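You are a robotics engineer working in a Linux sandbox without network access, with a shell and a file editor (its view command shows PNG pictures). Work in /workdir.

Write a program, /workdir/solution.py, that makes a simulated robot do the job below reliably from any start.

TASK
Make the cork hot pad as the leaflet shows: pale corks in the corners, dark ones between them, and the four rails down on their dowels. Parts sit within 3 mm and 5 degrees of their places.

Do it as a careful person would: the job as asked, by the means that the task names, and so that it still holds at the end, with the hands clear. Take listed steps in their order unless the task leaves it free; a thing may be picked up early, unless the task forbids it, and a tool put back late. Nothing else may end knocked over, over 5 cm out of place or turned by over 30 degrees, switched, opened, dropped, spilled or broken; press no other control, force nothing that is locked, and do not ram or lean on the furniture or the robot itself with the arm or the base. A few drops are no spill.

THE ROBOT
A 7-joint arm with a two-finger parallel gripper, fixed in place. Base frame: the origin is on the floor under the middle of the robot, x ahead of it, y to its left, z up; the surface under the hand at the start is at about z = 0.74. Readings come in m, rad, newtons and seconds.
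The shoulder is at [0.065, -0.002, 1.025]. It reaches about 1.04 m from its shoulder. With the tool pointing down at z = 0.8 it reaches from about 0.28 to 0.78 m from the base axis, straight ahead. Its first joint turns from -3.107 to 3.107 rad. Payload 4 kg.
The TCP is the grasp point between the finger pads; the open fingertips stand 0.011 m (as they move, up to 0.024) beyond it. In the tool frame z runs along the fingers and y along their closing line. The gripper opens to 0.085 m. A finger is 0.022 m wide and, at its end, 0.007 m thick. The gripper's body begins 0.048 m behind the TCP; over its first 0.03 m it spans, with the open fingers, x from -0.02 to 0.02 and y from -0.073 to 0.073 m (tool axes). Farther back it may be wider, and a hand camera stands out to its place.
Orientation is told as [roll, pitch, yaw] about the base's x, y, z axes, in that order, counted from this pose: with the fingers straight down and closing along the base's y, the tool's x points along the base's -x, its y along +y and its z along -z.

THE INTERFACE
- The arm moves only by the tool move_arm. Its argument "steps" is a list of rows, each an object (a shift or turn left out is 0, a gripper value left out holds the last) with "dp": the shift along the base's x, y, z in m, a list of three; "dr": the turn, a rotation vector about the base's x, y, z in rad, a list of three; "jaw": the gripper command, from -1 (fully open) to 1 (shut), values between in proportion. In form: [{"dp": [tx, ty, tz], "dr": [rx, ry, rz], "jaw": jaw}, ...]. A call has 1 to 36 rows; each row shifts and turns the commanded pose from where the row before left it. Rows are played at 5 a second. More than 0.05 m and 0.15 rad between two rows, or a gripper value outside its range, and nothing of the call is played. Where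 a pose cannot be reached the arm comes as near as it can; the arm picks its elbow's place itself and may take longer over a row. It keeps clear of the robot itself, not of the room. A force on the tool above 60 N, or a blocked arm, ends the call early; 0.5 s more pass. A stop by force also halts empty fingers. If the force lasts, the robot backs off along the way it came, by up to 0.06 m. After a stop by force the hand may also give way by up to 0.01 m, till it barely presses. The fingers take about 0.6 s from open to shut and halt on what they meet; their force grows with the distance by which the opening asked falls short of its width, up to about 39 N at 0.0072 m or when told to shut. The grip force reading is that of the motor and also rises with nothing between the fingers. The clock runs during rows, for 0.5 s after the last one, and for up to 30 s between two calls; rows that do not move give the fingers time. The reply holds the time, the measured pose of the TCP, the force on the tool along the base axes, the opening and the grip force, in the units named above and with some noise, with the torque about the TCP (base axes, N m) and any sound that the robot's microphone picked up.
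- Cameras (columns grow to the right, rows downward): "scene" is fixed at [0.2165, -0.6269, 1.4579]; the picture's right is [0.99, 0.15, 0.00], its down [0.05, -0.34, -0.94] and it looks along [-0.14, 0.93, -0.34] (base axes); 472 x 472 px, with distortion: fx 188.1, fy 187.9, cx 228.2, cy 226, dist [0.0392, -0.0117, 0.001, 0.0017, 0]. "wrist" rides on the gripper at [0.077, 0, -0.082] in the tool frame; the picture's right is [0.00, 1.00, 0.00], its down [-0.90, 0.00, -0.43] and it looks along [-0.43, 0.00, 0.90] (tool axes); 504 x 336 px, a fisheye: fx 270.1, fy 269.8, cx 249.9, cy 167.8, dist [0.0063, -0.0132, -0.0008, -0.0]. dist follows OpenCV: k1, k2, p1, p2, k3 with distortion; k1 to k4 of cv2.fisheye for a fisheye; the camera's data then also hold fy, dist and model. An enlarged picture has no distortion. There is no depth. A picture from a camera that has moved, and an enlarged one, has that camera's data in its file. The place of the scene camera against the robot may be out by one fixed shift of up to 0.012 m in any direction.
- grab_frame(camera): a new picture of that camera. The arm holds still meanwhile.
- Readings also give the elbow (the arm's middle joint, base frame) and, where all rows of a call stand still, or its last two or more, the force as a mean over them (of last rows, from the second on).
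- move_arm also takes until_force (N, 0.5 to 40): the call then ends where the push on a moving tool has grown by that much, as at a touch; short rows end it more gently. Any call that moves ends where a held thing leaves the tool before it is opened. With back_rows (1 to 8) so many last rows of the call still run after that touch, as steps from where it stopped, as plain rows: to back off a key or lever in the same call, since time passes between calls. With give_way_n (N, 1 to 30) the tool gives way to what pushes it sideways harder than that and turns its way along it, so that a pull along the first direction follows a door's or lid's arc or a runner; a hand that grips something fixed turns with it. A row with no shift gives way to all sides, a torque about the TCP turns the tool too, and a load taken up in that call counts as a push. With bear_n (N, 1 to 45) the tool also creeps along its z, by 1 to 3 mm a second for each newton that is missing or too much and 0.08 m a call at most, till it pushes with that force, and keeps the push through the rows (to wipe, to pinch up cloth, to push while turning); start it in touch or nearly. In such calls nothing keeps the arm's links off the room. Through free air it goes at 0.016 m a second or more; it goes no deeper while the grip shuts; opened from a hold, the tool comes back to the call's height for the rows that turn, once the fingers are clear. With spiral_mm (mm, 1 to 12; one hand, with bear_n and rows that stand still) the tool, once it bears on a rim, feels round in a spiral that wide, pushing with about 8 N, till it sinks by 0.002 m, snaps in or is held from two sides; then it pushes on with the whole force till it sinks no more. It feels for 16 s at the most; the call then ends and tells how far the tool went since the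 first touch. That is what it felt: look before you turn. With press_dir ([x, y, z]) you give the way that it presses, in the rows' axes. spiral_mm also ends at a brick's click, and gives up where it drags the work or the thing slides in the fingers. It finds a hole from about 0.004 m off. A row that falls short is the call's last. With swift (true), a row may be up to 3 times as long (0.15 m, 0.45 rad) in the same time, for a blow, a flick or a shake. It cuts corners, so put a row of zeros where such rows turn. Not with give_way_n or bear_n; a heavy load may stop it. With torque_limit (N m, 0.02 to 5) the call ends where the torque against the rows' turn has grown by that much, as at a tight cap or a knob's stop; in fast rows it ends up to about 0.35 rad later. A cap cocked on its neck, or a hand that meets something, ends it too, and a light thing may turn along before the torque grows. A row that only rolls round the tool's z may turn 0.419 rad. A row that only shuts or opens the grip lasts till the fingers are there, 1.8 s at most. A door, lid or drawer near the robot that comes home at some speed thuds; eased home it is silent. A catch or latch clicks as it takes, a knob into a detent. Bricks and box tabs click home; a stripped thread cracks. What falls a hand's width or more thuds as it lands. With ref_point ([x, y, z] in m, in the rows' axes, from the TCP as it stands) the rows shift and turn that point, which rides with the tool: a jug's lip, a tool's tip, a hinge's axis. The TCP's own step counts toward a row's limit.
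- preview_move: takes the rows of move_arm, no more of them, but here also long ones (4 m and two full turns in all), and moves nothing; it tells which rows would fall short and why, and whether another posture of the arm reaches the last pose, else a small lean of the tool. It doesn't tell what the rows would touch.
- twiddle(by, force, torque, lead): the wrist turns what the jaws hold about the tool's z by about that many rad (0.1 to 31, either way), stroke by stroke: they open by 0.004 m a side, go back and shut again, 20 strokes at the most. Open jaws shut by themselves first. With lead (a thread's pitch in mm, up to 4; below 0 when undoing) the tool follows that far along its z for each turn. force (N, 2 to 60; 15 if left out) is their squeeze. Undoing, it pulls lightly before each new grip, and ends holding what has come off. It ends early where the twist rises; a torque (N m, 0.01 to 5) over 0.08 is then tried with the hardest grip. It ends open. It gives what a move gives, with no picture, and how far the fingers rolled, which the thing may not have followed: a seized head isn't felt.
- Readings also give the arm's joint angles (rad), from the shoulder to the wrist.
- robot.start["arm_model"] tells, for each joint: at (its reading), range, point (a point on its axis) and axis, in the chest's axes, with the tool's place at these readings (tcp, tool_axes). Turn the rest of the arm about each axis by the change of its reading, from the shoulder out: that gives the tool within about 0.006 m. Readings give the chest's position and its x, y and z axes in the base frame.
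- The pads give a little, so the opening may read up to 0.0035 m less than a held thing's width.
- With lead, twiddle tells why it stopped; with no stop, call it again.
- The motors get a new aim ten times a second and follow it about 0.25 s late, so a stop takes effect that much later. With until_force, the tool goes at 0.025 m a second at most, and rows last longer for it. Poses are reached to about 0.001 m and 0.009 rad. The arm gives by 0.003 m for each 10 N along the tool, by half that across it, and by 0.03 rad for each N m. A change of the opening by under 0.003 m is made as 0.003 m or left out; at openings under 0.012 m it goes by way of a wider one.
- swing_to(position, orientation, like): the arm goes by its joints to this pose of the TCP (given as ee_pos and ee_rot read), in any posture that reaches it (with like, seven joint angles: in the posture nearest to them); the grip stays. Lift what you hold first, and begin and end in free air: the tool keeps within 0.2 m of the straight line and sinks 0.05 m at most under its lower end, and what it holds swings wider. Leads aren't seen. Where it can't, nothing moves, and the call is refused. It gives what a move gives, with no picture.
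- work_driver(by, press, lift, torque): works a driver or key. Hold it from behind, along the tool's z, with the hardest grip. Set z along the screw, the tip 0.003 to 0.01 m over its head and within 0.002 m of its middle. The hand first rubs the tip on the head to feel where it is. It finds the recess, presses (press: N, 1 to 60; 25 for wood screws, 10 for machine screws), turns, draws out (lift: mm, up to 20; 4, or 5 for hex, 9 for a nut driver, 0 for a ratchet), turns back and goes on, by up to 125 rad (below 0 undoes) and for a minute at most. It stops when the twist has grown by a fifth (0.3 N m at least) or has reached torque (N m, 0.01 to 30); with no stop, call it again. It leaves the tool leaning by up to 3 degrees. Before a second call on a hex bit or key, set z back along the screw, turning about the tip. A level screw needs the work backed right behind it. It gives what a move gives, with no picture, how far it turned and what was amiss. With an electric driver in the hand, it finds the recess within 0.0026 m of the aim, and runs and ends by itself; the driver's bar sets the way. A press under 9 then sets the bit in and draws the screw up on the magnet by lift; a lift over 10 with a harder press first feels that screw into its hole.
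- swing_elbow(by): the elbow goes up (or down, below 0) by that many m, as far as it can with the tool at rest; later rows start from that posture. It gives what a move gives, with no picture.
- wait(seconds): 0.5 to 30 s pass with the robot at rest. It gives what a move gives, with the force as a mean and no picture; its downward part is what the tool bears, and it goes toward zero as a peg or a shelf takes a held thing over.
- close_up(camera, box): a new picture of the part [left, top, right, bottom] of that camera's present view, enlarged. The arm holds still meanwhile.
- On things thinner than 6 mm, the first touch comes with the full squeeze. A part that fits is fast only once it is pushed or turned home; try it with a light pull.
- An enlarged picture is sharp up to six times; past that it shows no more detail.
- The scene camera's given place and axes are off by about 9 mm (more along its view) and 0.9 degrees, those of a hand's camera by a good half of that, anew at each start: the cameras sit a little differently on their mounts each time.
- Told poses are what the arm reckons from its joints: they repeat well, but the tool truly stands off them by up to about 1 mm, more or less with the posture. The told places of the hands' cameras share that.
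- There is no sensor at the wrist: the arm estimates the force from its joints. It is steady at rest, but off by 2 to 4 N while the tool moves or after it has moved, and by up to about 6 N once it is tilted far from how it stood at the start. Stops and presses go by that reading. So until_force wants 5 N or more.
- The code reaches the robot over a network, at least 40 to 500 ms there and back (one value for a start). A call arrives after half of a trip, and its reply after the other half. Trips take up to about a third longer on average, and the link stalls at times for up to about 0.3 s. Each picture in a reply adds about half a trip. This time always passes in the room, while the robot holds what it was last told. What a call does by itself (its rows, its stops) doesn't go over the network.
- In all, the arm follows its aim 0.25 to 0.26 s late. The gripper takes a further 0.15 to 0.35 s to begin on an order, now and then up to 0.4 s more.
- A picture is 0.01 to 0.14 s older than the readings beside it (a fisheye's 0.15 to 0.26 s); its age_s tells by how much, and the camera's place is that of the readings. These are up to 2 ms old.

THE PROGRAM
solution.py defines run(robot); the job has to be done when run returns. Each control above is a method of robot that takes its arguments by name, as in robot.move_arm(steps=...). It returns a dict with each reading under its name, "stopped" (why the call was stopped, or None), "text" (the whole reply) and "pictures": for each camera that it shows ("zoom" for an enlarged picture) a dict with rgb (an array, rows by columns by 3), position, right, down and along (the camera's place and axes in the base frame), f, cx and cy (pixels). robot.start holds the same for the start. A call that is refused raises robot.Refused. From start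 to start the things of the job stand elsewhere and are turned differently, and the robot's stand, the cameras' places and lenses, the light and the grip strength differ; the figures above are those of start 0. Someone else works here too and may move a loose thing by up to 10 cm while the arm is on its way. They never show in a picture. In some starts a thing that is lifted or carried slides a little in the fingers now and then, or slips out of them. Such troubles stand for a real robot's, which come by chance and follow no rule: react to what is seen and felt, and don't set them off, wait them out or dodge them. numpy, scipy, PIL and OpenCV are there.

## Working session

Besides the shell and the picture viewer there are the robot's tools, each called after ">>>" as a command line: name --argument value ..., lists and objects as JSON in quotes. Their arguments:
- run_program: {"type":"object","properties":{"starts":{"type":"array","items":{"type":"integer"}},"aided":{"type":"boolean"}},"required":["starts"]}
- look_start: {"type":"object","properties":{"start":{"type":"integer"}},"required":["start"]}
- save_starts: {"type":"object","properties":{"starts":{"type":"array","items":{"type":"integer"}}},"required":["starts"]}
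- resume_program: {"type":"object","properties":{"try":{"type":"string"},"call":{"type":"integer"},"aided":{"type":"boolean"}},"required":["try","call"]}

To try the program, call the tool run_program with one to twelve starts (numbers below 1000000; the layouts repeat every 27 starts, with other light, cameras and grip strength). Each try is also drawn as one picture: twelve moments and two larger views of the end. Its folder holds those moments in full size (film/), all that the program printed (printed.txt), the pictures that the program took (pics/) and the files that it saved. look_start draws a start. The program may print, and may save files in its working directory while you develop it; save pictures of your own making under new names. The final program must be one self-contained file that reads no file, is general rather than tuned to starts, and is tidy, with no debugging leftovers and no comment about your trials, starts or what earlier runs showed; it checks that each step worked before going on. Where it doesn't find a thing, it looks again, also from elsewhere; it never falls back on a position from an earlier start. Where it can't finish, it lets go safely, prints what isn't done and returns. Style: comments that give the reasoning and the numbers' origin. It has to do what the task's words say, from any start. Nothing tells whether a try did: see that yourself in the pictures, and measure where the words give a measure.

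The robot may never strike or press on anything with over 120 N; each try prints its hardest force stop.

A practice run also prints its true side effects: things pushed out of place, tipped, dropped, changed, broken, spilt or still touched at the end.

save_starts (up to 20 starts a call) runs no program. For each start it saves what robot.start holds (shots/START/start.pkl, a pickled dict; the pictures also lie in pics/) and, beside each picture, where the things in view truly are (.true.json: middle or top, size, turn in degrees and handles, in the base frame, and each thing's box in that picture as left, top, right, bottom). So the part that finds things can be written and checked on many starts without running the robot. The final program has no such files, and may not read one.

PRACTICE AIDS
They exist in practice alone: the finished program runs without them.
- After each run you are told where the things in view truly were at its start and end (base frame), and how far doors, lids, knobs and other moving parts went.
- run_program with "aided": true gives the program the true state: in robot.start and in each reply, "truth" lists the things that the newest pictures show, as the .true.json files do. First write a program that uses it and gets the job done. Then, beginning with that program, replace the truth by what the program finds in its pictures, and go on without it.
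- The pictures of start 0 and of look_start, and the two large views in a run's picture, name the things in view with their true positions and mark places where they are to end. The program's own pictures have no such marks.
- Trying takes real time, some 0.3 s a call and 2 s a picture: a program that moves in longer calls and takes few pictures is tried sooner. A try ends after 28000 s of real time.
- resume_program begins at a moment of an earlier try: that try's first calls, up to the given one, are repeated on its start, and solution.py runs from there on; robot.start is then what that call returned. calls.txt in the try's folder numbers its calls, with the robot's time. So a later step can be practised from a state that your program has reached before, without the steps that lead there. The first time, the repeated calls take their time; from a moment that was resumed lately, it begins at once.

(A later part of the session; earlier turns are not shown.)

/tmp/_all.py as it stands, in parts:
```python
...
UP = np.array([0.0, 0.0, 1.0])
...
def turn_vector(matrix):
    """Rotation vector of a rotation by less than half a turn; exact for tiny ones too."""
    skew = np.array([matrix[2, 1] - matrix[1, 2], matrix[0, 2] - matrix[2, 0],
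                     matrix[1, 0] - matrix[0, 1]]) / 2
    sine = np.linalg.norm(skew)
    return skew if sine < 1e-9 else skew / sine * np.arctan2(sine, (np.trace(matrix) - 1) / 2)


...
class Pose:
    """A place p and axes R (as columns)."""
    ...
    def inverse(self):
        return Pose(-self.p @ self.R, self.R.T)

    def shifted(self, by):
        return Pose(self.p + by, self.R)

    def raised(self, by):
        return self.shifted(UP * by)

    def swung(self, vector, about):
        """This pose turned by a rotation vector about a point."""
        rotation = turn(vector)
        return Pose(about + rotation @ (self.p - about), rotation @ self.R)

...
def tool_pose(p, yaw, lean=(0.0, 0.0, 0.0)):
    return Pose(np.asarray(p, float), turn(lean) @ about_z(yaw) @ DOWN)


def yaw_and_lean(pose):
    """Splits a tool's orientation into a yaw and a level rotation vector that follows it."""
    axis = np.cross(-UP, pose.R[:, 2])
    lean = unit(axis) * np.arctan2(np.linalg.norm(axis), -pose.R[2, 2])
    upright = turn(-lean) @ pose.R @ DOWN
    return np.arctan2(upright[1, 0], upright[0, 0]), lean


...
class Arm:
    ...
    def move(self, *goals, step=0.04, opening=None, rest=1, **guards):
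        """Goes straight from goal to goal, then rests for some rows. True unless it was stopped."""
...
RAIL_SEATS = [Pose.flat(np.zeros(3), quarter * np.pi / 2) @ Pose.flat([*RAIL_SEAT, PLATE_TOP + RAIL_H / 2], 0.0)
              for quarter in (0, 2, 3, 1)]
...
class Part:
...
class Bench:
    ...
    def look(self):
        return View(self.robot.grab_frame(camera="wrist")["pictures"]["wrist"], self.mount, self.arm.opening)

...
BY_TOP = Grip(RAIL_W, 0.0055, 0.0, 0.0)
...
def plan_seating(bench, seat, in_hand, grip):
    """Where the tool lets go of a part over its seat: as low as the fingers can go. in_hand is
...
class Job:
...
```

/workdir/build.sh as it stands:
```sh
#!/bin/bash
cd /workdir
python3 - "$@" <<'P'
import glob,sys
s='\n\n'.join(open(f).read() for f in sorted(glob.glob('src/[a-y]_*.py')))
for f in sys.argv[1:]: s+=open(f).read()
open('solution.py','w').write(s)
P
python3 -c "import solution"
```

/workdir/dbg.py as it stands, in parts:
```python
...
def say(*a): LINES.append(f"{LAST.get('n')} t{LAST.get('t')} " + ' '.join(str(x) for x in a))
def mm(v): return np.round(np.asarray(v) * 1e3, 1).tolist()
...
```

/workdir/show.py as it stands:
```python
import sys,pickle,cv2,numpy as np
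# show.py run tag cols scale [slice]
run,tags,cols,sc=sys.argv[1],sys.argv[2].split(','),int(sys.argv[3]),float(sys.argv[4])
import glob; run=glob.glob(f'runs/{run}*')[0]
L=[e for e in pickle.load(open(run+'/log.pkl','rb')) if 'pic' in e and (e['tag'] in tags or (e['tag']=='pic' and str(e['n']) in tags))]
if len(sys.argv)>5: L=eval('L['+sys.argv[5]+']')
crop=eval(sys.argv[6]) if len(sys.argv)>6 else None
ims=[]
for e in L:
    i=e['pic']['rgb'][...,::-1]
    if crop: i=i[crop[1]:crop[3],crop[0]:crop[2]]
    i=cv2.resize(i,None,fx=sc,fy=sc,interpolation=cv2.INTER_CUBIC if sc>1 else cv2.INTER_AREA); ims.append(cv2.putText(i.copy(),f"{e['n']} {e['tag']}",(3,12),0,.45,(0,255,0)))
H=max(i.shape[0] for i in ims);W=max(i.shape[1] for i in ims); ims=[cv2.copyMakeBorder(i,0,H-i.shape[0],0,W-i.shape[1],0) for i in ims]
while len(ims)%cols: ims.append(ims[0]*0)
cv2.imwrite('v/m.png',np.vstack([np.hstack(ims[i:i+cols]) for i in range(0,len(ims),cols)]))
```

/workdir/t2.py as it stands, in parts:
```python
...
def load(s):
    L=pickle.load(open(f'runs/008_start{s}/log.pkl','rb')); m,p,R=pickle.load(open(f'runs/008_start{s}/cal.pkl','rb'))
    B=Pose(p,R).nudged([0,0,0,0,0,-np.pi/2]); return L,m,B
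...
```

```bash
cd /workdir && ls runs && cat runs/011_start4/log.txt | cut -c1-220 && cat t7.py && nproc && free -g
```

```text
002_start1
003_start6
005_start3
006_start2
007_start3
008_start33
008_start42
008_start43
008_start52
009_start30
009_start43
009_start52
010_start4
011_start4
31 t53.6 surveyed [-3.6, 2.8, -1.8, 0.1, -0.2, -4.8] [468.8, 377.0, 740.0] ['d', 'd', 'd', 'd', 'd', 'd', 'd', 'd', 'p', 'p', 'p', 'p', 'p', 'p', 'p', 'p', 'r', 'r', 'r', 'r'] [[-0.0, 154.6], [-449.3, 0.0], [-0.0, -301.0
33 t59.0 track (np.int64(140), np.float64(0.91), np.float64(8.7)) ([0.7, 0.8, 0.0], np.float64(0.05))
36 t66.1 gripped pale [-177.4, -86.1, 10.5] w 45.0 lean 0.0 play 10.0 open 44.8 F [-0.57 -1.12  1.  ] err [-0.5, 0.3, 0.3]
39 t70.5 track (np.int64(132), np.float64(0.95), np.float64(17.8)) ([0.0, -2.1, 0.0], np.float64(-0.24))
39 t70.5 hover True [468.5, 375.5, 740.0] -39.79
41 t73.9 down [-52.0, 65.0, 20.5] tip 22.1 lean 0.0 err [-0.1, 0.4, 0.2] F [-1.1 -0.1 -0.5] open 44.8
47 t81.2 track (np.int64(78), np.float64(0.87), np.float64(5.3)) ([2.9, -2.1, 0.0], np.float64(0.35))
50 t88.2 gripped pale [-193.7, 103.5, 10.5] w 45.0 lean 0.03 play 10.0 open 44.8 F [-0.26 -0.81 -0.97] err [-0.5, 0.9, -0.1]
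53 t92.3 track (np.int64(142), np.float64(0.98), np.float64(21.9)) ([-3.0, 3.3, 0.0], np.float64(-0.08))
53 t92.3 hover True [469.2, 376.4, 740.0] -39.53
55 t95.7 down [-52.0, 39.0, 20.5] tip 21.5 lean 0.0 err [-0.4, 0.5, -0.4] F [-0.1  1.   1. ] open 44.8
61 t103.2 track (np.int64(217), np.float64(0.96), np.float64(17.9)) ([-2.0, -0.0, 0.0], np.float64(-0.03))
64 t110.1 gripped pale [139.6, -91.4, 10.5] w 45.0 lean 0.0 play 10.0 open 44.8 F [-0.77  0.43  0.05] err [0.1, 0.4, -0.0]
67 t114.5 track (np.int64(229), np.float64(0.97), np.float64(18.8)) ([1.5, 0.3, 0.0], np.float64(0.0))
67 t114.5 hover True [469.0, 376.9, 740.0] -39.55
69 t117.9 down [-52.0, -39.0, 20.5] tip 21.7 lean 0.0 err [0.0, 0.5, -0.2] F [-0.6 -0.3  0.1] open 44.8
75 t125.8 track (np.int64(0), np.float64(0.0), np.float64(0.0)) ([0.0, 0.0, 0.0], np.float64(0.0))
78 t133.0 gripped pale [-200.0, -159.9, 10.5] w 45.0 lean 0.0 play 10.0 open 45.1 F [-1.   -0.2   0.62] err [-0.1, 0.7, 0.1]
81 t137.6 track (np.int64(213), np.float64(0.99), np.float64(15.1)) ([-0.2, -0.0, 0.0], np.float64(-0.1))
81 t137.6 hover True [468.8, 377.0, 740.0] -39.65
83 t140.9 down [-52.0, -65.0, 20.5] tip 21.7 lean 0.0 err [0.2, 0.0, -0.3] F [ 0.3 -1.   1.5] open 45.1
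89 t148.6 track (np.int64(95), np.float64(0.95), np.float64(18.7)) ([-3.2, -2.2, 0.0], np.float64(0.04))
92 t155.3 gripped pale [196.3, 67.1, 10.5] w 45.0 lean 0.0 play 10.0 open 44.8 F [-0.06  0.74  1.56] err [0.1, 0.5, -0.5]
95 t159.3 track (np.int64(146), np.float64(0.92), np.float64(30.7)) ([3.3, 0.9, 0.0], np.float64(0.02))
95 t159.3 hover True [468.0, 375.9, 740.0] -39.6
97 t162.7 down [52.0, 65.0, 20.5] tip 21.5 lean 0.0 err [-0.0, 0.0, -0.4] F [ 0.4 -0.7  0.7] open 44.8
103 t170.4 track (np.int64(80), np.float64(0.72), np.float64(3.1)) ([-4.8, 0.4, 0.0], np.float64(0.1))
106 t177.2 gripped pale [252.6, -51.0, 10.5] w 45.0 lean 0.0 play 10.0 open 44.8 F [ 0.46 -0.45  1.46] err [-0.2, 0.4, -0.5]
109 t181.8 track (np.int64(145), np.float64(0.97), np.float64(28.4)) ([4.8, 0.3, 0.0], np.float64(-0.24))
109 t181.8 hover True [468.5, 376.5, 740.0] -39.74
111 t185.2 down [52.0, 39.0, 20.5] tip 21.3 lean 0.0 err [0.6, 0.3, -0.6] F [-1.1  0.2  1.1] open 44.8
117 t193.4 track (np.int64(54), np.float64(0.98), np.float64(2.3)) ([3.4, 2.0, 0.0], np.float64(0.33))
120 t200.2 gripped pale [-280.3, -81.2, 10.5] w 45.0 lean 0.0 play 10.0 open 44.8 F [ 0.31 -0.62  0.44] err [0.5, 0.2, -0.0]
123 t205.8 track (np.int64(222), np.float64(0.98), np.float64(17.7)) ([-0.5, 0.5, 0.0], np.float64(-0.03))
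123 t205.8 hover True [468.5, 377.2, 740.0] -39.78
125 t209.1 down [52.0, -39.0, 20.5] tip 21.3 lean 0.0 err [0.2, -0.1, -0.6] F [-1.4 -0.8  0.4] open 44.8
131 t217.1 track (np.int64(89), np.float64(0.72), np.float64(6.3)) ([5.2, -0.9, 0.0], np.float64(0.68))
134 t224.0 gripped pale [-276.0, 72.9, 10.5] w 45.0 lean 0.0 play 10.0 open 44.8 F [-0.38  0.32  0.89] err [0.1, -0.4, -0.2]
137 t229.8 track (np.int64(213), np.float64(0.3), np.float64(4.9)) ([-1.6, 1.1, 0.0], np.float64(-0.58))
137 t229.8 hover False [471.9, 373.1, 740.0] -39.09
139 t232.8 track (np.int64(260), np.float64(0.94), np.float64(40.0)) ([-0.0, -0.0, 0.0], np.float64(-0.01))
141 t236.2 track (np.int64(214), np.float64(0.98), np.float64(14.3)) ([-0.4, 0.3, 0.0], np.float64(0.16))
141 t236.2 hover True [468.4, 377.5, 740.0] -39.46
143 t239.6 down [52.0, -65.0, 20.5] tip 21.2 lean 0.0 err [0.7, 0.2, -0.7] F [ 0.2 -1.   0.6] open 44.8
149 t247.0 track (np.int64(211), np.float64(0.93), np.float64(11.1)) ([-0.8, 0.0, 0.0], np.float64(-0.18))
152 t253.9 gripped dark [146.8, -50.6, 10.5] w 45.0 lean 0.0 play 10.0 open 44.8 F [-0.52 -0.48  0.3 ] err [0.5, -0.2, -0.4]
155 t259.1 track (np.int64(227), np.float64(0.97), np.float64(17.8)) ([1.4, -0.2, 0.0], np.float64(0.04))
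155 t259.1 hover True [468.8, 377.0, 740.0] -39.6
157 t262.5 down [-39.0, 0.0, 20.5] tip 27.9 lean 0.0 err [0.2, -0.4, -0.5] F [-1.1 -0.9  1. ] open 44.8
163 t269.9 track (np.int64(0), np.float64(0.0), np.float64(0.0)) ([0.0, 0.0, 0.0], np.float64(0.0))
166 t276.8 gripped dark [-270.6, -14.6, 10.5] w 45.0 lean 0.0 play 10.0 open 44.8 F [0.14 0.34 0.59] err [0.9, -0.3, -0.1]
169 t281.4 track (np.int64(209), np.float64(0.95), np.float64(19.0)) ([0.1, 0.1, 0.0], np.float64(-0.0))
169 t281.4 hover True [468.9, 377.0, 740.0] -39.61
171 t284.8 down [-65.0, 0.0, 20.5] tip 28.0 lean 0.0 err [0.6, -0.4, -0.4] F [-1.  -0.7  0.7] open 44.8
177 t293.1 track (np.int64(226), np.float64(0.87), np.float64(19.8)) ([-1.8, -0.5, 0.0], np.float64(0.12))
180 t299.8 gripped dark [154.0, -11.0, 10.5] w 45.0 lean 0.0 play 10.0 open 44.8 F [-1.05 -0.47  0.3 ] err [-0.0, 0.0, -0.2]
183 t304.7 track (np.int64(218), np.float64(0.97), np.float64(34.6)) ([1.6, 0.5, 0.0], np.float64(-0.12))
183 t304.7 hover True [468.8, 377.2, 740.0] -39.62
185 t308.1 down [13.0, -52.0, 20.5] tip 28.1 lean 0.0 err [-0.4, -0.3, -0.8] F [ 0.6 -1.5 -0.1] open 44.8
191 t316.3 track (np.int64(28), np.float64(0.79), np.float64(0.5)) ([-4.4, 3.2, 0.0], np.float64(0.31))
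194 t323.2 gripped dark [202.8, -133.7, 10.5] w 45.0 lean 0.0 play 10.0 open 44.8 F [-1.51 -0.73  0.4 ] err [-0.6, -0.0, -0.0]
197 t328.0 track (np.int64(233), np.float64(0.97), np.float64(23.9)) ([0.1, 0.1, 0.0], np.float64(-0.12))
197 t328.0 hover True [468.9, 377.2, 740.0] -39.74
199 t331.5 down [-13.0, -52.0, 20.5] tip 28.1 lean 0.0 err [-0.3, 0.4, -0.8] F [-1.2  0.3  0.8] open 44.8
205 t339.5 track (np.int64(68), np.float64(0.72), np.float64(1.9)) ([-5.9, -1.8, 0.0], np.float64(0.1))
208 t346.4 gripped dark [285.3, 48.7, 10.5] w 45.0 lean 0.0 play 10.0 open 44.8 F [ 0.1  -0.36  0.66] err [-0.5, 0.1, -0.3]
211 t351.5 track (np.int64(209), np.float64(0.94), np.float64(23.7)) ([-0.1, -1.1, 0.0], np.float64(0.37))
211 t351.5 hover True [468.2, 376.5, 740.0] -39.37
213 t354.9 down [13.0, 52.0, 20.5] tip 28.2 lean 0.0 err [-0.2, 0.2, -0.7] F [-1.1  0.8  0.8] open 44.8
219 t364.1 track (np.int64(80), np.float64(0.79), np.float64(8.8)) ([4.5, 1.7, 0.0], np.float64(-0.14))
222 t371.3 gripped dark [-227.4, 35.3, 10.5] w 45.0 lean 0.0 play 10.0 open 45.1 F [-1.21 -0.39  1.06] err [-0.1, -0.5, 0.5]
225 t376.0 track (np.int64(220), np.float64(0.99), np.float64(32.9)) ([-4.4, -0.8, 0.0], np.float64(-0.12))
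225 t376.0 hover True [468.7, 377.1, 740.0] -39.63
227 t379.4 down [-13.0, 52.0, 20.5] tip 28.8 lean 0.0 err [-0.4, -0.3, -0.2] F [-0.4 -0.7  0.3] open 45.1
233 t388.3 track (np.int64(42), np.float64(1.0), np.float64(2.5)) ([-2.7, 0.6, 0.0], np.float64(0.08))
236 t395.1 gripped dark [174.9, -190.9, 10.5] w 45.0 lean 0.0 play 10.0 open 44.8 F [-0.07 -1.61  0.88] err [-0.1, 0.4, 0.4]
239 t400.4 track (np.int64(246), np.float64(0.83), np.float64(16.1)) ([-0.6, -0.3, 0.0], np.float64(0.07))
239 t400.4 hover True [468.1, 377.3, 740.0] -39.55
241 t403.9 down [65.0, 0.0, 20.5] tip 28.6 lean 0.0 err [-0.1, 0.2, 0.2] F [ 0.8 -1.3  0.5] open 44.8
247 t412.2 track (np.int64(0), np.float64(0.0), np.float64(0.0)) ([0.0, 0.0, 0.0], np.float64(0.0))
250 t419.0 gripped dark [-300.4, -139.3, 10.5] w 45.0 lean 0.0 play 10.0 open 44.8 F [-0.42 -0.03  0.89] err [0.1, 0.6, 0.7]
253 t424.8 track (np.int64(187), np.float64(0.94), np.float64(27.1)) ([0.0, 0.1, 0.0], np.float64(-0.09))
253 t424.8 hover True [468.1, 377.3, 740.0] -39.64
255 t428.2 down [39.0, 0.0, 20.5] tip 28.3 lean 0.0 err [0.7, 0.6, -0.1] F [-0.6 -0.4  0.4] open 44.8
261 t435.2 track (np.int64(236), np.float64(0.86), np.float64(19.0)) ([0.4, 1.9, 0.0], np.float64(-0.0))
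264 t442.0 gripped rail [-42.3, -173.7, 8.0] w 18.0 lean 0.0 play 10.0 open 18.1 F [-0.08 -1.1   0.71] err [0.8, 0.6, 0.1]
267 t445.7 track (np.int64(227), np.float64(0.97), np.float64(21.4)) ([-0.1, -1.5, 0.0], np.float64(-0.11))
267 t445.7 hover True [468.6, 377.4, 740.0] -39.75
267 t445.7 rail in hand [0.0, 0.0, 0.9] [-0.   -0.13 -0.15] 0.81
270 t449.7 down [9.0, -88.5, 18.0] tip 32.2 lean 0.0 err [1.0, 0.6, 0.2] F [-1.1 -1.4  0.3] open 18.1
277 t460.4 pressed tip 25.8 F [-2.7 -2.5 11.1]
282 t465.5 track (np.int64(111), np.float64(0.89), np.float64(18.8)) ([-0.2, 4.1, 0.0], np.float64(0.04))
285 t472.3 gripped rail [-47.2, -252.7, 8.0] w 18.0 lean 0.0 play 10.0 open 18.1 F [-0.53 -1.04  0.49] err [0.5, 0.1, 0.4]
288 t477.9 track (np.int64(164), np.float64(0.53), np.float64(5.9)) ([0.7, -1.1, 0.0], np.float64(0.2))
288 t477.9 hover True [470.9, 379.3, 740.0] -39.51
288 t477.9 rail in hand [-0.6, 0.1, 1.5] [-0.    0.51 -0.05] 0.73
291 t481.9 down [-9.0, 88.5, 18.0] tip 35.0 lean 0.0 err [1.0, 0.6, 3.0] F [-2.3 -1.9  4.1] open 18.1
298 t493.4 pressed tip 21.0 F [-0.4 -1.6  0.5]
303 t499.5 track (np.int64(0), np.float64(0.0), np.float64(0.0)) ([0.0, 0.0, 0.0], np.float64(0.0))
306 t506.3 gripped rail [-374.0, 72.3, 8.0] w 18.0 lean 0.0 play 10.0 open 18.1 F [-2.13 -0.71  0.89] err [0.6, 0.5, 0.1]
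309 t511.6 track (np.int64(161), np.float64(0.96), np.float64(3.9)) ([0.6, -2.9, 0.0], np.float64(-0.08))
309 t511.6 hover True [469.5, 376.7, 740.0] -39.59
309 t511.6 rail in hand [0.6, -0.1, 2.3] [ 0.   -0.73  0.03] 0.64
312 t515.7 down [-88.5, -9.0, 18.0] tip 33.2 lean 0.0 err [0.2, 0.4, 2.7] F [-0.5  0.2  3.1] open 18.1
319 t526.0 stop move_arm stopped in row 8: the force on the tool changed by as much as was asked; the commanded pose now lies on the ro
319 t526.0 pressed tip 36.0 F [-1.7 -0.6  1.5]
324 t532.5 track (np.int64(7), np.float64(1.0), np.float64(0.0)) ([-6.1, 1.3, 0.0], np.float64(-0.75))
327 t539.5 gripped rail [326.0, -178.4, 8.0] w 18.0 lean 0.0 play 10.0 open 18.1 F [0.05 0.02 0.76] err [-0.1, 0.3, -0.4]
330 t544.9 track (np.int64(122), np.float64(1.0), np.float64(0.8)) ([-1.4, -0.7, 0.0], np.float64(-0.13))
330 t544.9 hover None [469.5, 376.7, 740.0] -39.59
332 t547.8 track (np.int64(50), np.float64(0.98), np.float64(2.9)) ([3.9, 2.3, 0.0], np.float64(0.08))
334 t553.3 track (np.int64(5), np.float64(0.6), np.float64(0.0)) ([0.7, 1.2, 0.0], np.float64(0.76))
336 t561.5 track (np.int64(32), np.float64(1.0), np.float64(2.7)) ([2.4, 2.3, 0.0], np.float64(-0.01))
336 t561.5 Traceback (most recent call last):
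  File "solution.py", line 1238, in run
    try: _run(Spy(robot))
         ~~~~^^^^^^^^^^^^
  File "solution.py", line 1202, in run
    Job(robot).do()
    ~~~~~~~~~~~~~^^
  File "solution.py", line 1196, in do
    if self.seat_rail(seat):
       ~~~~~~~~~~~~~~^^^^^^
  File "solution.py", line 1162, in seat_rail
    view = self.bring_over(seat, in_hand, BY_TOP)
  File "solution.py", line 1138, in bring_over
    bench.refind_base()
    ~~~~~~~~~~~~~~~~~^^
  File "solution.py", line 867, in refind_base
    raise Trouble("the base was moved and not found again")
<run_path>.Trouble: the base was moved and not found again

from lv import *
G=Log('011')
hov=[e for e in G.L if e['tag']=='hover']
cal=sorted(G.pics)[2:10]; print(cal)
def clear_of(V,n):
    b=G.bench(n); h=[e for e in hov if n-3<=e['n']<=n]; bodies=[(p.shape,G.base@p.pose) for p in b.seated] if n>40 else []
    if h: bodies.append((RAIL if n>=267 else CORK,V.tool@Pose(*h[-1]['in_hand'])))
    return V.without(bodies)
def bundle(ns,free,perview=0):
    W=[G.view(n) for n in ns]; C=[clear_of(V,n) for V,n in zip(W,ns)]; f0=W[0].focal.copy(); k0=W[0].fisheye.copy()
    x=np.r_[G.mount,np.zeros(8)]
    def setx(x,W=W):
        for V in W: V.camera=V.told.nudged(x[:6]); V.focal=f0*(1+x[10]*free[0]+x[12]*free[2]*np.array([1,-1])); V.fisheye=k0+[x[11]*free[1],0,0,0]
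        return G.base.nudged(np.r_[x[6:9],0,0,x[9]])
    for reach in (.002,.001):
        b=setx(x); T=[Trace(V,b,base_edges(V,b),reach,c) for V,c in zip(W,C)]
        def mis(x):
            b=setx(x); return np.concatenate([t.misses(b)-x[13]*free[3]*(abs(t.points[:,2]-TILE_TOP)>1e-6) for t in T]+[.02*x[:6],.001*x[10:]])/reach
        r=least_squares(mis,x,loss='soft_l1',f_scale=.2,x_scale=.001); x=r.x
    print(len(ns),free,(x*1e3).round(1),round(r.cost,1)); B=setx(x); out=[];o2=[]
    for n in (269,290,311,330):
        V=G.view(n); setx(x,[V]); p,t=fit(V,B,base_edges,(.002,.001,.001),LEVEL,clear_of(V,n)); out.append(np.r_[mm(B.local(p.p))[:2],np.degrees(p.yaw-B.yaw)])
        H=Pose(*[e for e in hov if e['n']<=n][-1]['in_hand']); p,t=fit(V,V.tool@H,rail_edges,(.002,.001,.001),[0,1,2,4,5]); o2.append(mm((H.inverse()@V.tool.inverse()@p).p)[2])
    print('    ',*out,o2)
for ns in (cal,cal+[e['n'] for e in hov]):
    for free in ((0,0,0,0),(1,0,0,0),(1,1,0,0),(1,1,1,0),(0,0,0,1),(1,0,0,1)): bundle(ns,free)
2
               total        used        free      shared  buff/cache   available
Mem:               3           0           3           0           0           3
Swap:              0           0           0
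```

View /workdir/start0/pics/000_scene.png

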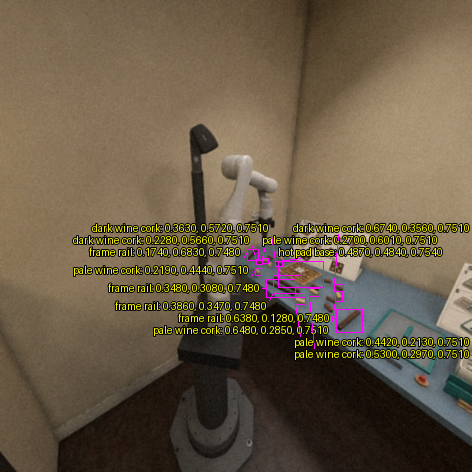

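```bash
cd /workdir && python3 show.py 011 267,269,274,280,288,290,295,309,311,316,322,330 3 1.2
```

```text
(no output)
```

View /workdir/v/m.png

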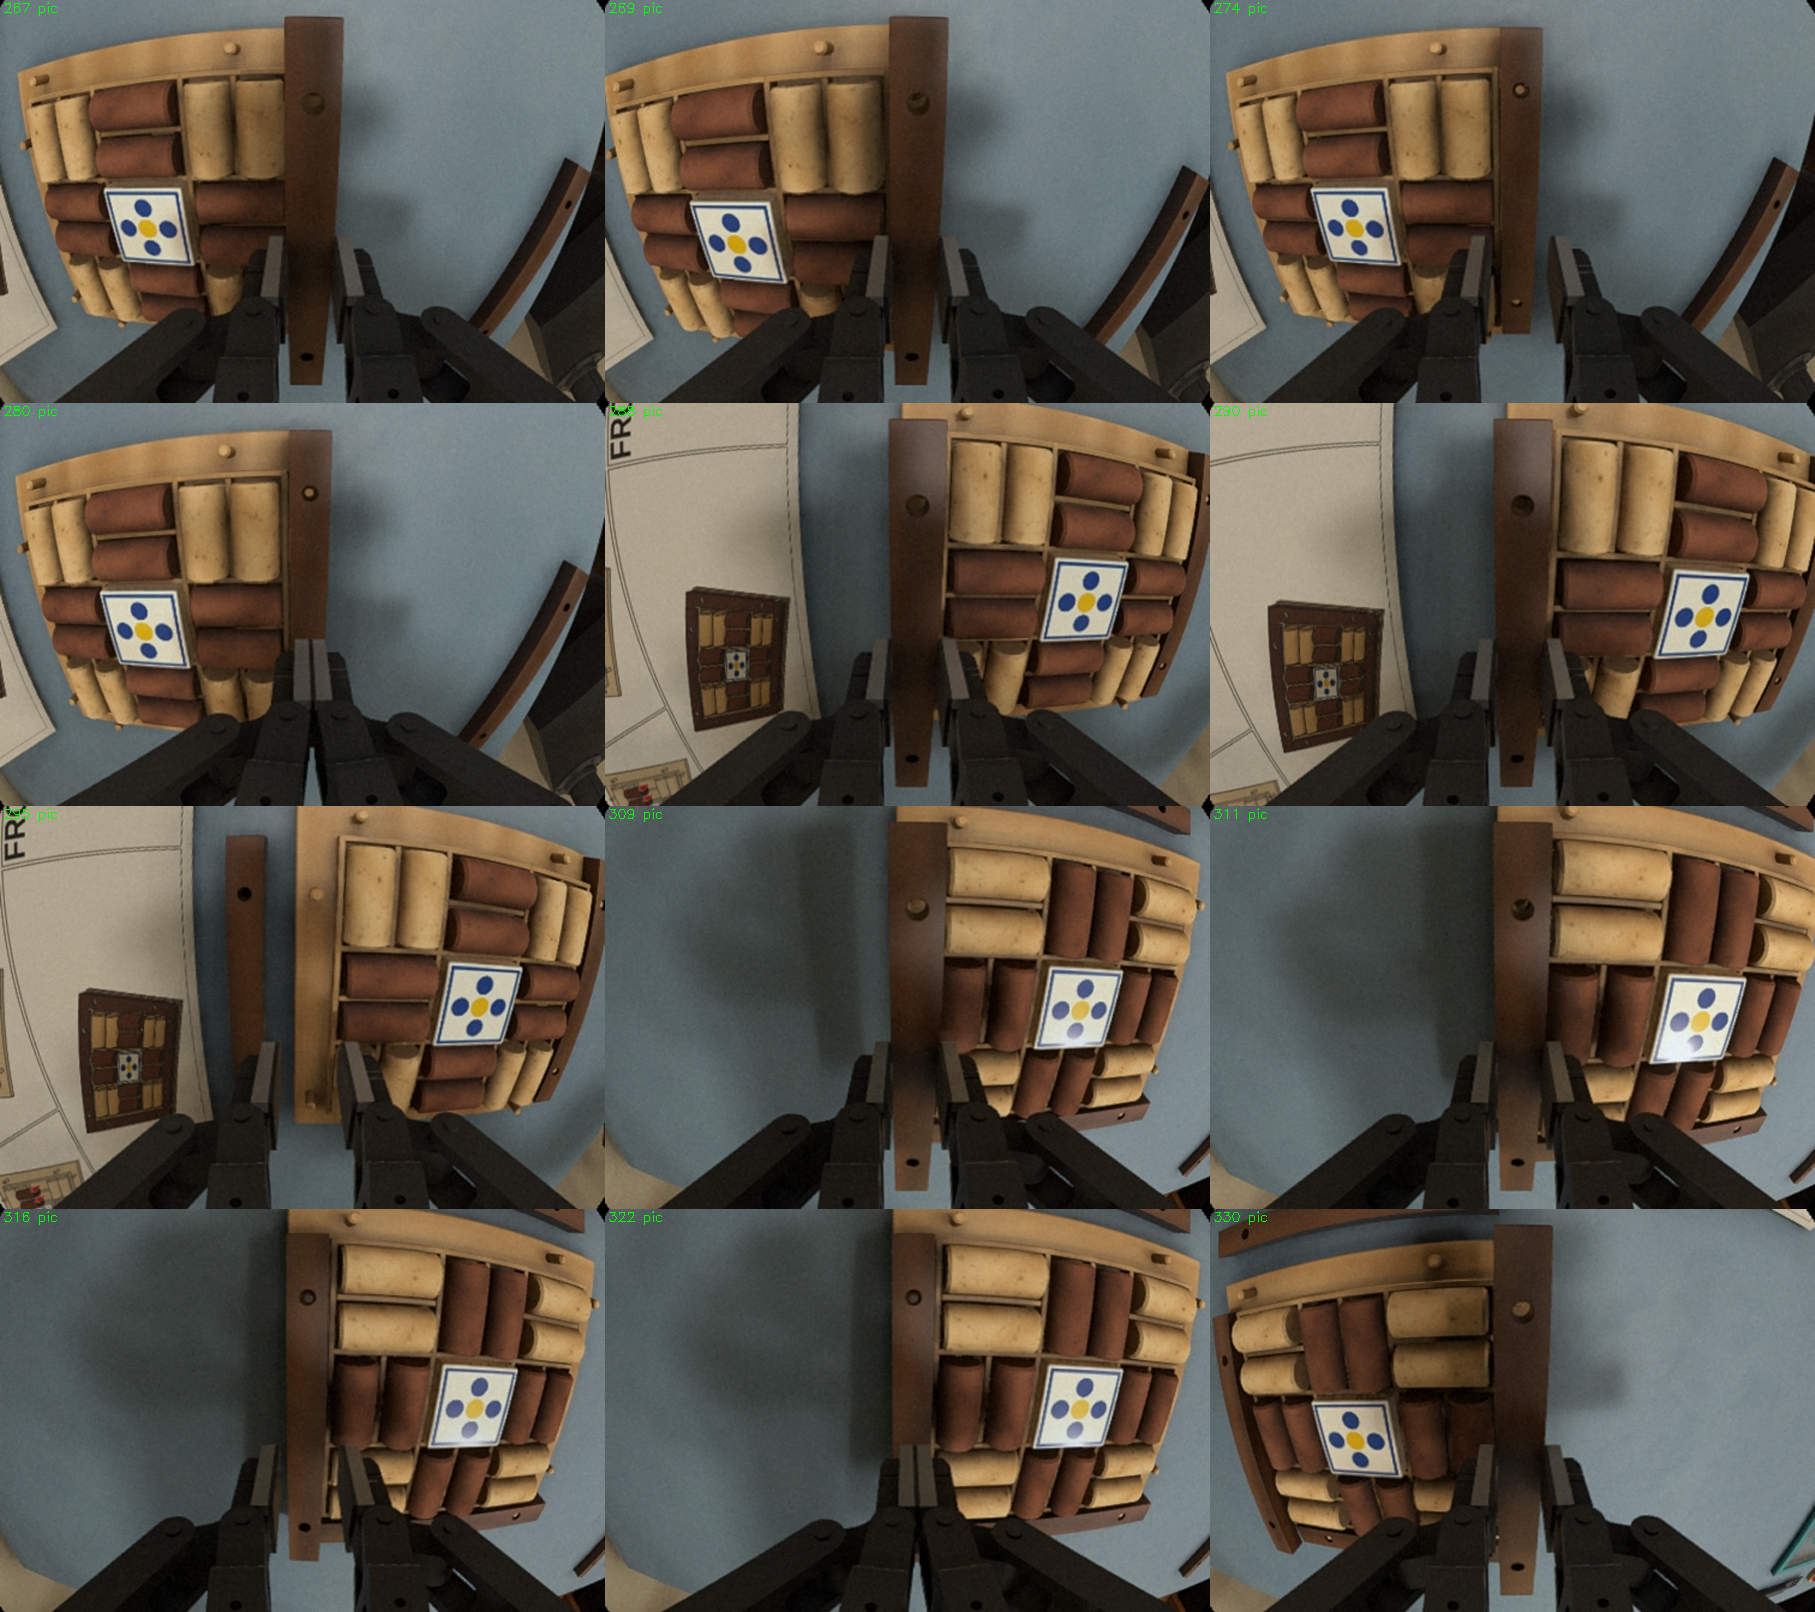

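```bash
cd /workdir && sed -n 258,275p runs/011_start4/calls.txt | cut -c1-200 && cat > res.py <<'E'


# ---- resume helper (dev)
def restored(robot, run, n, start):
    import glob
    L = pickle.load(open(glob.glob(f'/workdir/runs/{run}*')[0] + '/log.pkl', 'rb'))
    s0 = pickle.load(open(f'/workdir/shots/{start % 27}/start.pkl', 'rb'))
    say('keys', list(robot.start))
    robot.start = {**s0, **robot.start}
    job = Job(robot); B = job.bench
    first = [e for e in L if 'mount' in e][0]; e = [e for e in L if 'mount' in e and e['n'] <= n][-1]
    B.mount = first['mount']; B.base = Pose(*first['base'])
    B.seated = [Part(k, Pose(p, R)) for k, p, R in e['seated']]; B.loose = [Part(k, Pose(p, R)) for k, p, R in e['loose']]
    return job, L
E
cat > x6.py <<'E'
def _run(robot):
    job, L = restored(robot, '011', 267, 4); A, B = job.arm, job.bench
    H = Pose(*[e for e in L if e['tag'] == 'hover' and e['n'] == 267][0]['in_hand'])
    B.held = Part('rail', H); seat = RAIL_SEATS[0]
    yaw, _ = yaw_and_lean(A.aim); A.aim = tool_pose(A.aim.p, yaw)
    reach = plan_seating(B, seat, H, BY_TOP); T = reach.tool
    A.move(T.raised(0.02), rest=2)
    robot.close_up(camera='wrist', box=[150, 5, 234, 61]); robot.close_up(camera='wrist', box=[0, 40, 84, 96]); robot.close_up(camera='wrist', box=[215, 55, 299, 111])
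    def rep(tag, aim):
        d = aim.inverse() @ A.pose
        say(tag, 'err', mm(B.base.R.T @ (A.pose.p - T.p)), 'rot', np.degrees(B.base.R.T @ turn_vector(A.pose.R @ T.R.T)).round(2), 'F', (B.base.R.T @ A.force).round(1), A.stopped)
    for dx, dy, dyaw in [(0,0,0),(0,.5,0),(0,1,0),(0,1.5,0),(0,2,0),(0,-.5,0),(0,-1,0),(0,-1.5,0),(0,-2,0),(.7,0,0),(1.4,0,0),(2.1,0,0),(-.7,0,0),(-1.4,0,0),(-2.1,0,0),(0,0,.5),(0,0,1),(0,0,-.5),(0,0,-1)]:
        G = T.shifted(B.base.R @ [dx/1e3, dy/1e3, 0]); G = G.swung(UP*np.radians(dyaw), G.p)
        A.move(G.raised(0.005), step=0.005, rest=2); rep(f'above {dx} {dy} {dyaw}', G); V = B.look()
        A.move(G, step=0.002, rest=3); rep('   down', G); V = B.look()
        A.move(G.raised(0.006), step=0.003, rest=0)
E
./build.sh dbg.py res.py x6.py
```

```text
258 432.7 s move_arm
259 432.9 s grab_frame
260 435.2 s move_arm
261 435.5 s grab_frame
262 437.5 s move_arm
263 439.9 s move_arm
264 442.0 s move_arm
265 443.6 s move_arm
266 445.7 s move_arm
267 446.0 s grab_frame
268 447.3 s move_arm
269 447.6 s grab_frame
270 449.7 s move_arm
271 451.8 s move_arm
272 453.0 s move_arm
273 454.2 s move_arm
274 454.4 s grab_frame
275 456.7 s move_arm
```

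>>> resume_program --try "011_start4" --call 266

```text
start 4: the program ran to its end; ended at 555 s after 99 calls; force stops 0; side effects: ct rail0 is still touched; picture: runs/012_start4/film.png
truly, at the start (base frame, m): hot pad base middle [0.47, 0.377, 0.754], turned -40.0 degrees; frame rail middle [0.327, 0.272, 0.748], turned -57.0 degrees; frame rail middle [0.274, 0.216, 0.748], turned -56.0 degrees; frame rail middle [0.229, 0.673, 0.748], turned 18.0 degrees; frame rail middle [0.608, 0.031, 0.748], turned 24.0 degrees; pale wine cork middle [0.66, 0.304, 0.751], turned -74.0 degrees; pale wine cork middle [0.279, 0.424, 0.751], turned -53.0 degrees; pale wine cork middle [0.305, 0.604, 0.751], turned -40.0 degrees; pale wine cork middle [0.628, 0.18, 0.751], turned -83.0 degrees; pale wine cork middle [0.202, 0.493, 0.751], turned 139.0 degrees; pale wine cork middle [0.214, 0.381, 0.751], turned 78.0 degrees; pale wine cork middle [0.386, 0.575, 0.751], turned -30.0 degrees; pale wine cork middle [0.518, 0.219, 0.751], turned -55.0 degrees; dark wine cork middle [0.721, 0.232, 0.751], turned 7.0 degrees; dark wine cork middle [0.356, 0.505, 0.751], turned -16.0 degrees; dark wine cork middle [0.149, 0.461, 0.751], turned -74.0 degrees
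truly, at the end (base frame, m): hot pad base middle [0.468, 0.376, 0.754], turned -40.0 degrees; frame rail middle [0.419, 0.303, 0.775], turned -40.0 degrees; frame rail middle [0.274, 0.216, 0.748], turned -56.0 degrees; frame rail middle [0.229, 0.673, 0.748], turned 18.0 degrees; frame rail middle [0.608, 0.031, 0.748], turned 24.0 degrees; pale wine cork middle [0.549, 0.393, 0.761], turned -40.0 degrees; pale wine cork middle [0.469, 0.458, 0.761], turned -40.0 degrees; pale wine cork middle [0.467, 0.294, 0.761], turned -40.0 degrees; pale wine cork middle [0.533, 0.373, 0.761], turned -40.0 degrees; pale wine cork middle [0.482, 0.313, 0.761], turned 140.0 degrees; pale wine cork middle [0.387, 0.36, 0.761], turned 140.0 degrees; pale wine cork middle [0.452, 0.438, 0.761], turned -40.0 degrees; pale wine cork middle [0.403, 0.379, 0.761], turned -40.0 degrees; dark wine cork middle [0.51, 0.407, 0.761], turned 51.0 degrees; dark wine cork middle [0.491, 0.423, 0.761], turned 50.0 degrees; dark wine cork middle [0.498, 0.351, 0.761], turned -129.0 degrees
```

```bash
cd /workdir && cat runs/012_start4/log.txt | cut -c1-200 && python3 show.py 012 2,3,4 3 1
```

```text
None tNone keys ['stopped', 'text', 'time_s', 'ee_pos', 'ee_rot', 'ft_force', 'mean force', 'wrist_torque', 'opening', 'finger_force', 'joint angles', 'elbow', "joints allow a turn about the tool's z 
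5 t450.2 above 0 0 0 err [0.1, 0.1, 5.2] rot [ 0.11  0.11 -0.03] F [-0.5  1.3 -0.3] None
7 t452.6    down err [0.3, 0.6, -0.1] rot [ 0.11  0.11 -0.03] F [ 0.2 -1.5  1.2] None
10 t455.7 above 0 0.5 0 err [0.5, 0.1, 4.7] rot [ 0.11  0.11 -0.03] F [-0.7 -1.1 -1.6] None
12 t458.2    down err [0.5, 0.2, 0.2] rot [ 0.11  0.11 -0.03] F [-1.8 -0.6  0.4] None
15 t461.3 above 0 1 0 err [0.2, 1.3, 5.0] rot [ 0.11  0.11 -0.03] F [-0.  -1.5 -0.3] None
17 t463.6    down err [0.4, 1.0, -0.4] rot [ 0.11  0.11 -0.03] F [ 0.6 -1.7  0.1] None
20 t466.8 above 0 1.5 0 err [0.3, 1.8, 4.5] rot [ 0.11  0.11 -0.03] F [ 0.5 -1.3 -1.4] None
22 t469.2    down err [0.7, 1.4, -0.3] rot [ 0.    0.11 -0.09] F [ 0.4 -2.4  0.3] None
25 t472.4 above 0 2 0 err [0.6, 1.7, 4.7] rot [ 0.11  0.11 -0.03] F [-0.1 -1.6 -0.8] None
27 t474.8    down err [-0.2, 1.7, 1.3] rot [ 0.    0.11 -0.09] F [-0.4 -3.2  3.8] None
30 t477.8 above 0 -0.5 0 err [0.4, -0.3, 5.3] rot [ 0.11  0.11 -0.03] F [-1.  -0.  -0.3] None
32 t480.2    down err [0.4, 0.5, -0.1] rot [ 0.17  0.11 -0.09] F [-0.2  1.3 -0.3] None
35 t483.4 above 0 -1 0 err [-0.1, -1.0, 4.2] rot [ 0.11  0.11 -0.03] F [-0.1 -1.1 -0.4] None
37 t485.8    down err [-0.2, -0.6, -0.6] rot [ 0.11  0.11 -0.09] F [ 0.2  1.1 -0.8] None
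40 t489.0 above 0 -1.5 0 err [0.0, -0.8, 4.7] rot [ 0.11  0.11 -0.03] F [ 0.2 -1.3 -0.9] None
42 t491.3    down err [0.2, -1.1, -0.2] rot [ 0.17  0.11 -0.09] F [-0.5 -0.   0.2] None
45 t494.5 above 0 -2 0 err [0.2, -1.7, 4.0] rot [ 0.11  0.11 -0.03] F [ 0.3 -0.9 -0.4] None
47 t496.9    down err [0.3, -1.7, -0.8] rot [ 0.11  0.11 -0.03] F [-0.4 -1.4 -0.9] None
50 t500.0 above 0.7 0 0 err [1.3, -0.5, 4.4] rot [ 0.11  0.11 -0.03] F [-0.1 -1.4 -1.6] None
52 t502.4    down err [0.9, 0.6, 2.5] rot [ 0.17  0.11 -0.03] F [-1.5 -1.6  6.8] None
55 t505.7 above 1.4 0 0 err [1.3, 0.2, 4.3] rot [ 0.11  0.11 -0.03] F [-0.5 -1.5 -0.6] None
57 t508.0    down err [1.2, 0.6, 2.1] rot [ 0.11  0.11 -0.03] F [-1.3 -2.4  6.3] None
60 t511.2 above 2.1 0 0 err [2.5, -0.1, 4.0] rot [ 0.11  0.11 -0.03] F [ 0.4 -0.9 -0.5] None
62 t513.5    down err [2.4, 0.9, 2.3] rot [ 0.17  0.11 -0.03] F [-0.6 -2.1  5.1] None
65 t516.6 above -0.7 0 0 err [-1.0, 0.2, 3.8] rot [ 0.11  0.11 -0.03] F [-0.2 -1.1 -2.1] None
67 t519.0    down err [-0.9, 0.2, 2.1] rot [ 0.11 -0.   -0.03] F [-1.1 -2.9  5.7] None
70 t522.1 above -1.4 0 0 err [-1.9, 0.0, 3.6] rot [ 0.11  0.11 -0.03] F [-0.3 -1.3 -1.3] None
72 t524.6    down err [-1.7, 0.8, 2.1] rot [ 0.17  0.11 -0.03] F [-0.2 -1.5  5.8] None
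75 t527.8 above -2.1 0 0 err [-2.2, 0.1, 3.5] rot [ 0.11  0.11 -0.03] F [ 0.9 -1.6 -0.6] None
77 t530.2    down err [-2.2, 0.7, 2.1] rot [ 0.17  0.11 -0.03] F [ 0.  -2.5  5.6] None
80 t533.3 above 0 0 0.5 err [-0.1, -0.3, 4.1] rot [0.11 0.12 0.49] F [-0.3 -0.7 -1.8] None
82 t535.7    down err [0.1, -0.1, 1.8] rot [ 0.12 -0.23  0.49] F [-1.7 -2.   6.1] None
85 t538.9 above 0 0 1 err [-0.0, 0.0, 3.3] rot [0.11 0.12 1.  ] F [-0.4 -1.1 -0.8] None
87 t541.3    down err [-0.1, 0.2, 0.3] rot [ 0.12 -0.29  1.  ] F [-0.9 -0.8  3.6] None
90 t544.6 above 0 0 -0.5 err [-0.2, 0.0, 3.3] rot [ 0.12  0.11 -0.43] F [ 0.8 -0.8 -0.6] None
92 t547.0    down err [-0.0, -0.5, 0.7] rot [ 0.12  0.4  -0.32] F [ 0.6 -3.3  6.1] None
95 t550.3 above 0 0 -1 err [-0.3, -0.2, 3.0] rot [ 0.17  0.11 -0.89] F [ 0.3 -1.3 -1.2] None
97 t552.6    down err [-0.0, 0.0, 1.0] rot [ 0.12  0.4  -0.83] F [ 0.3 -2.3  4.9] None
```

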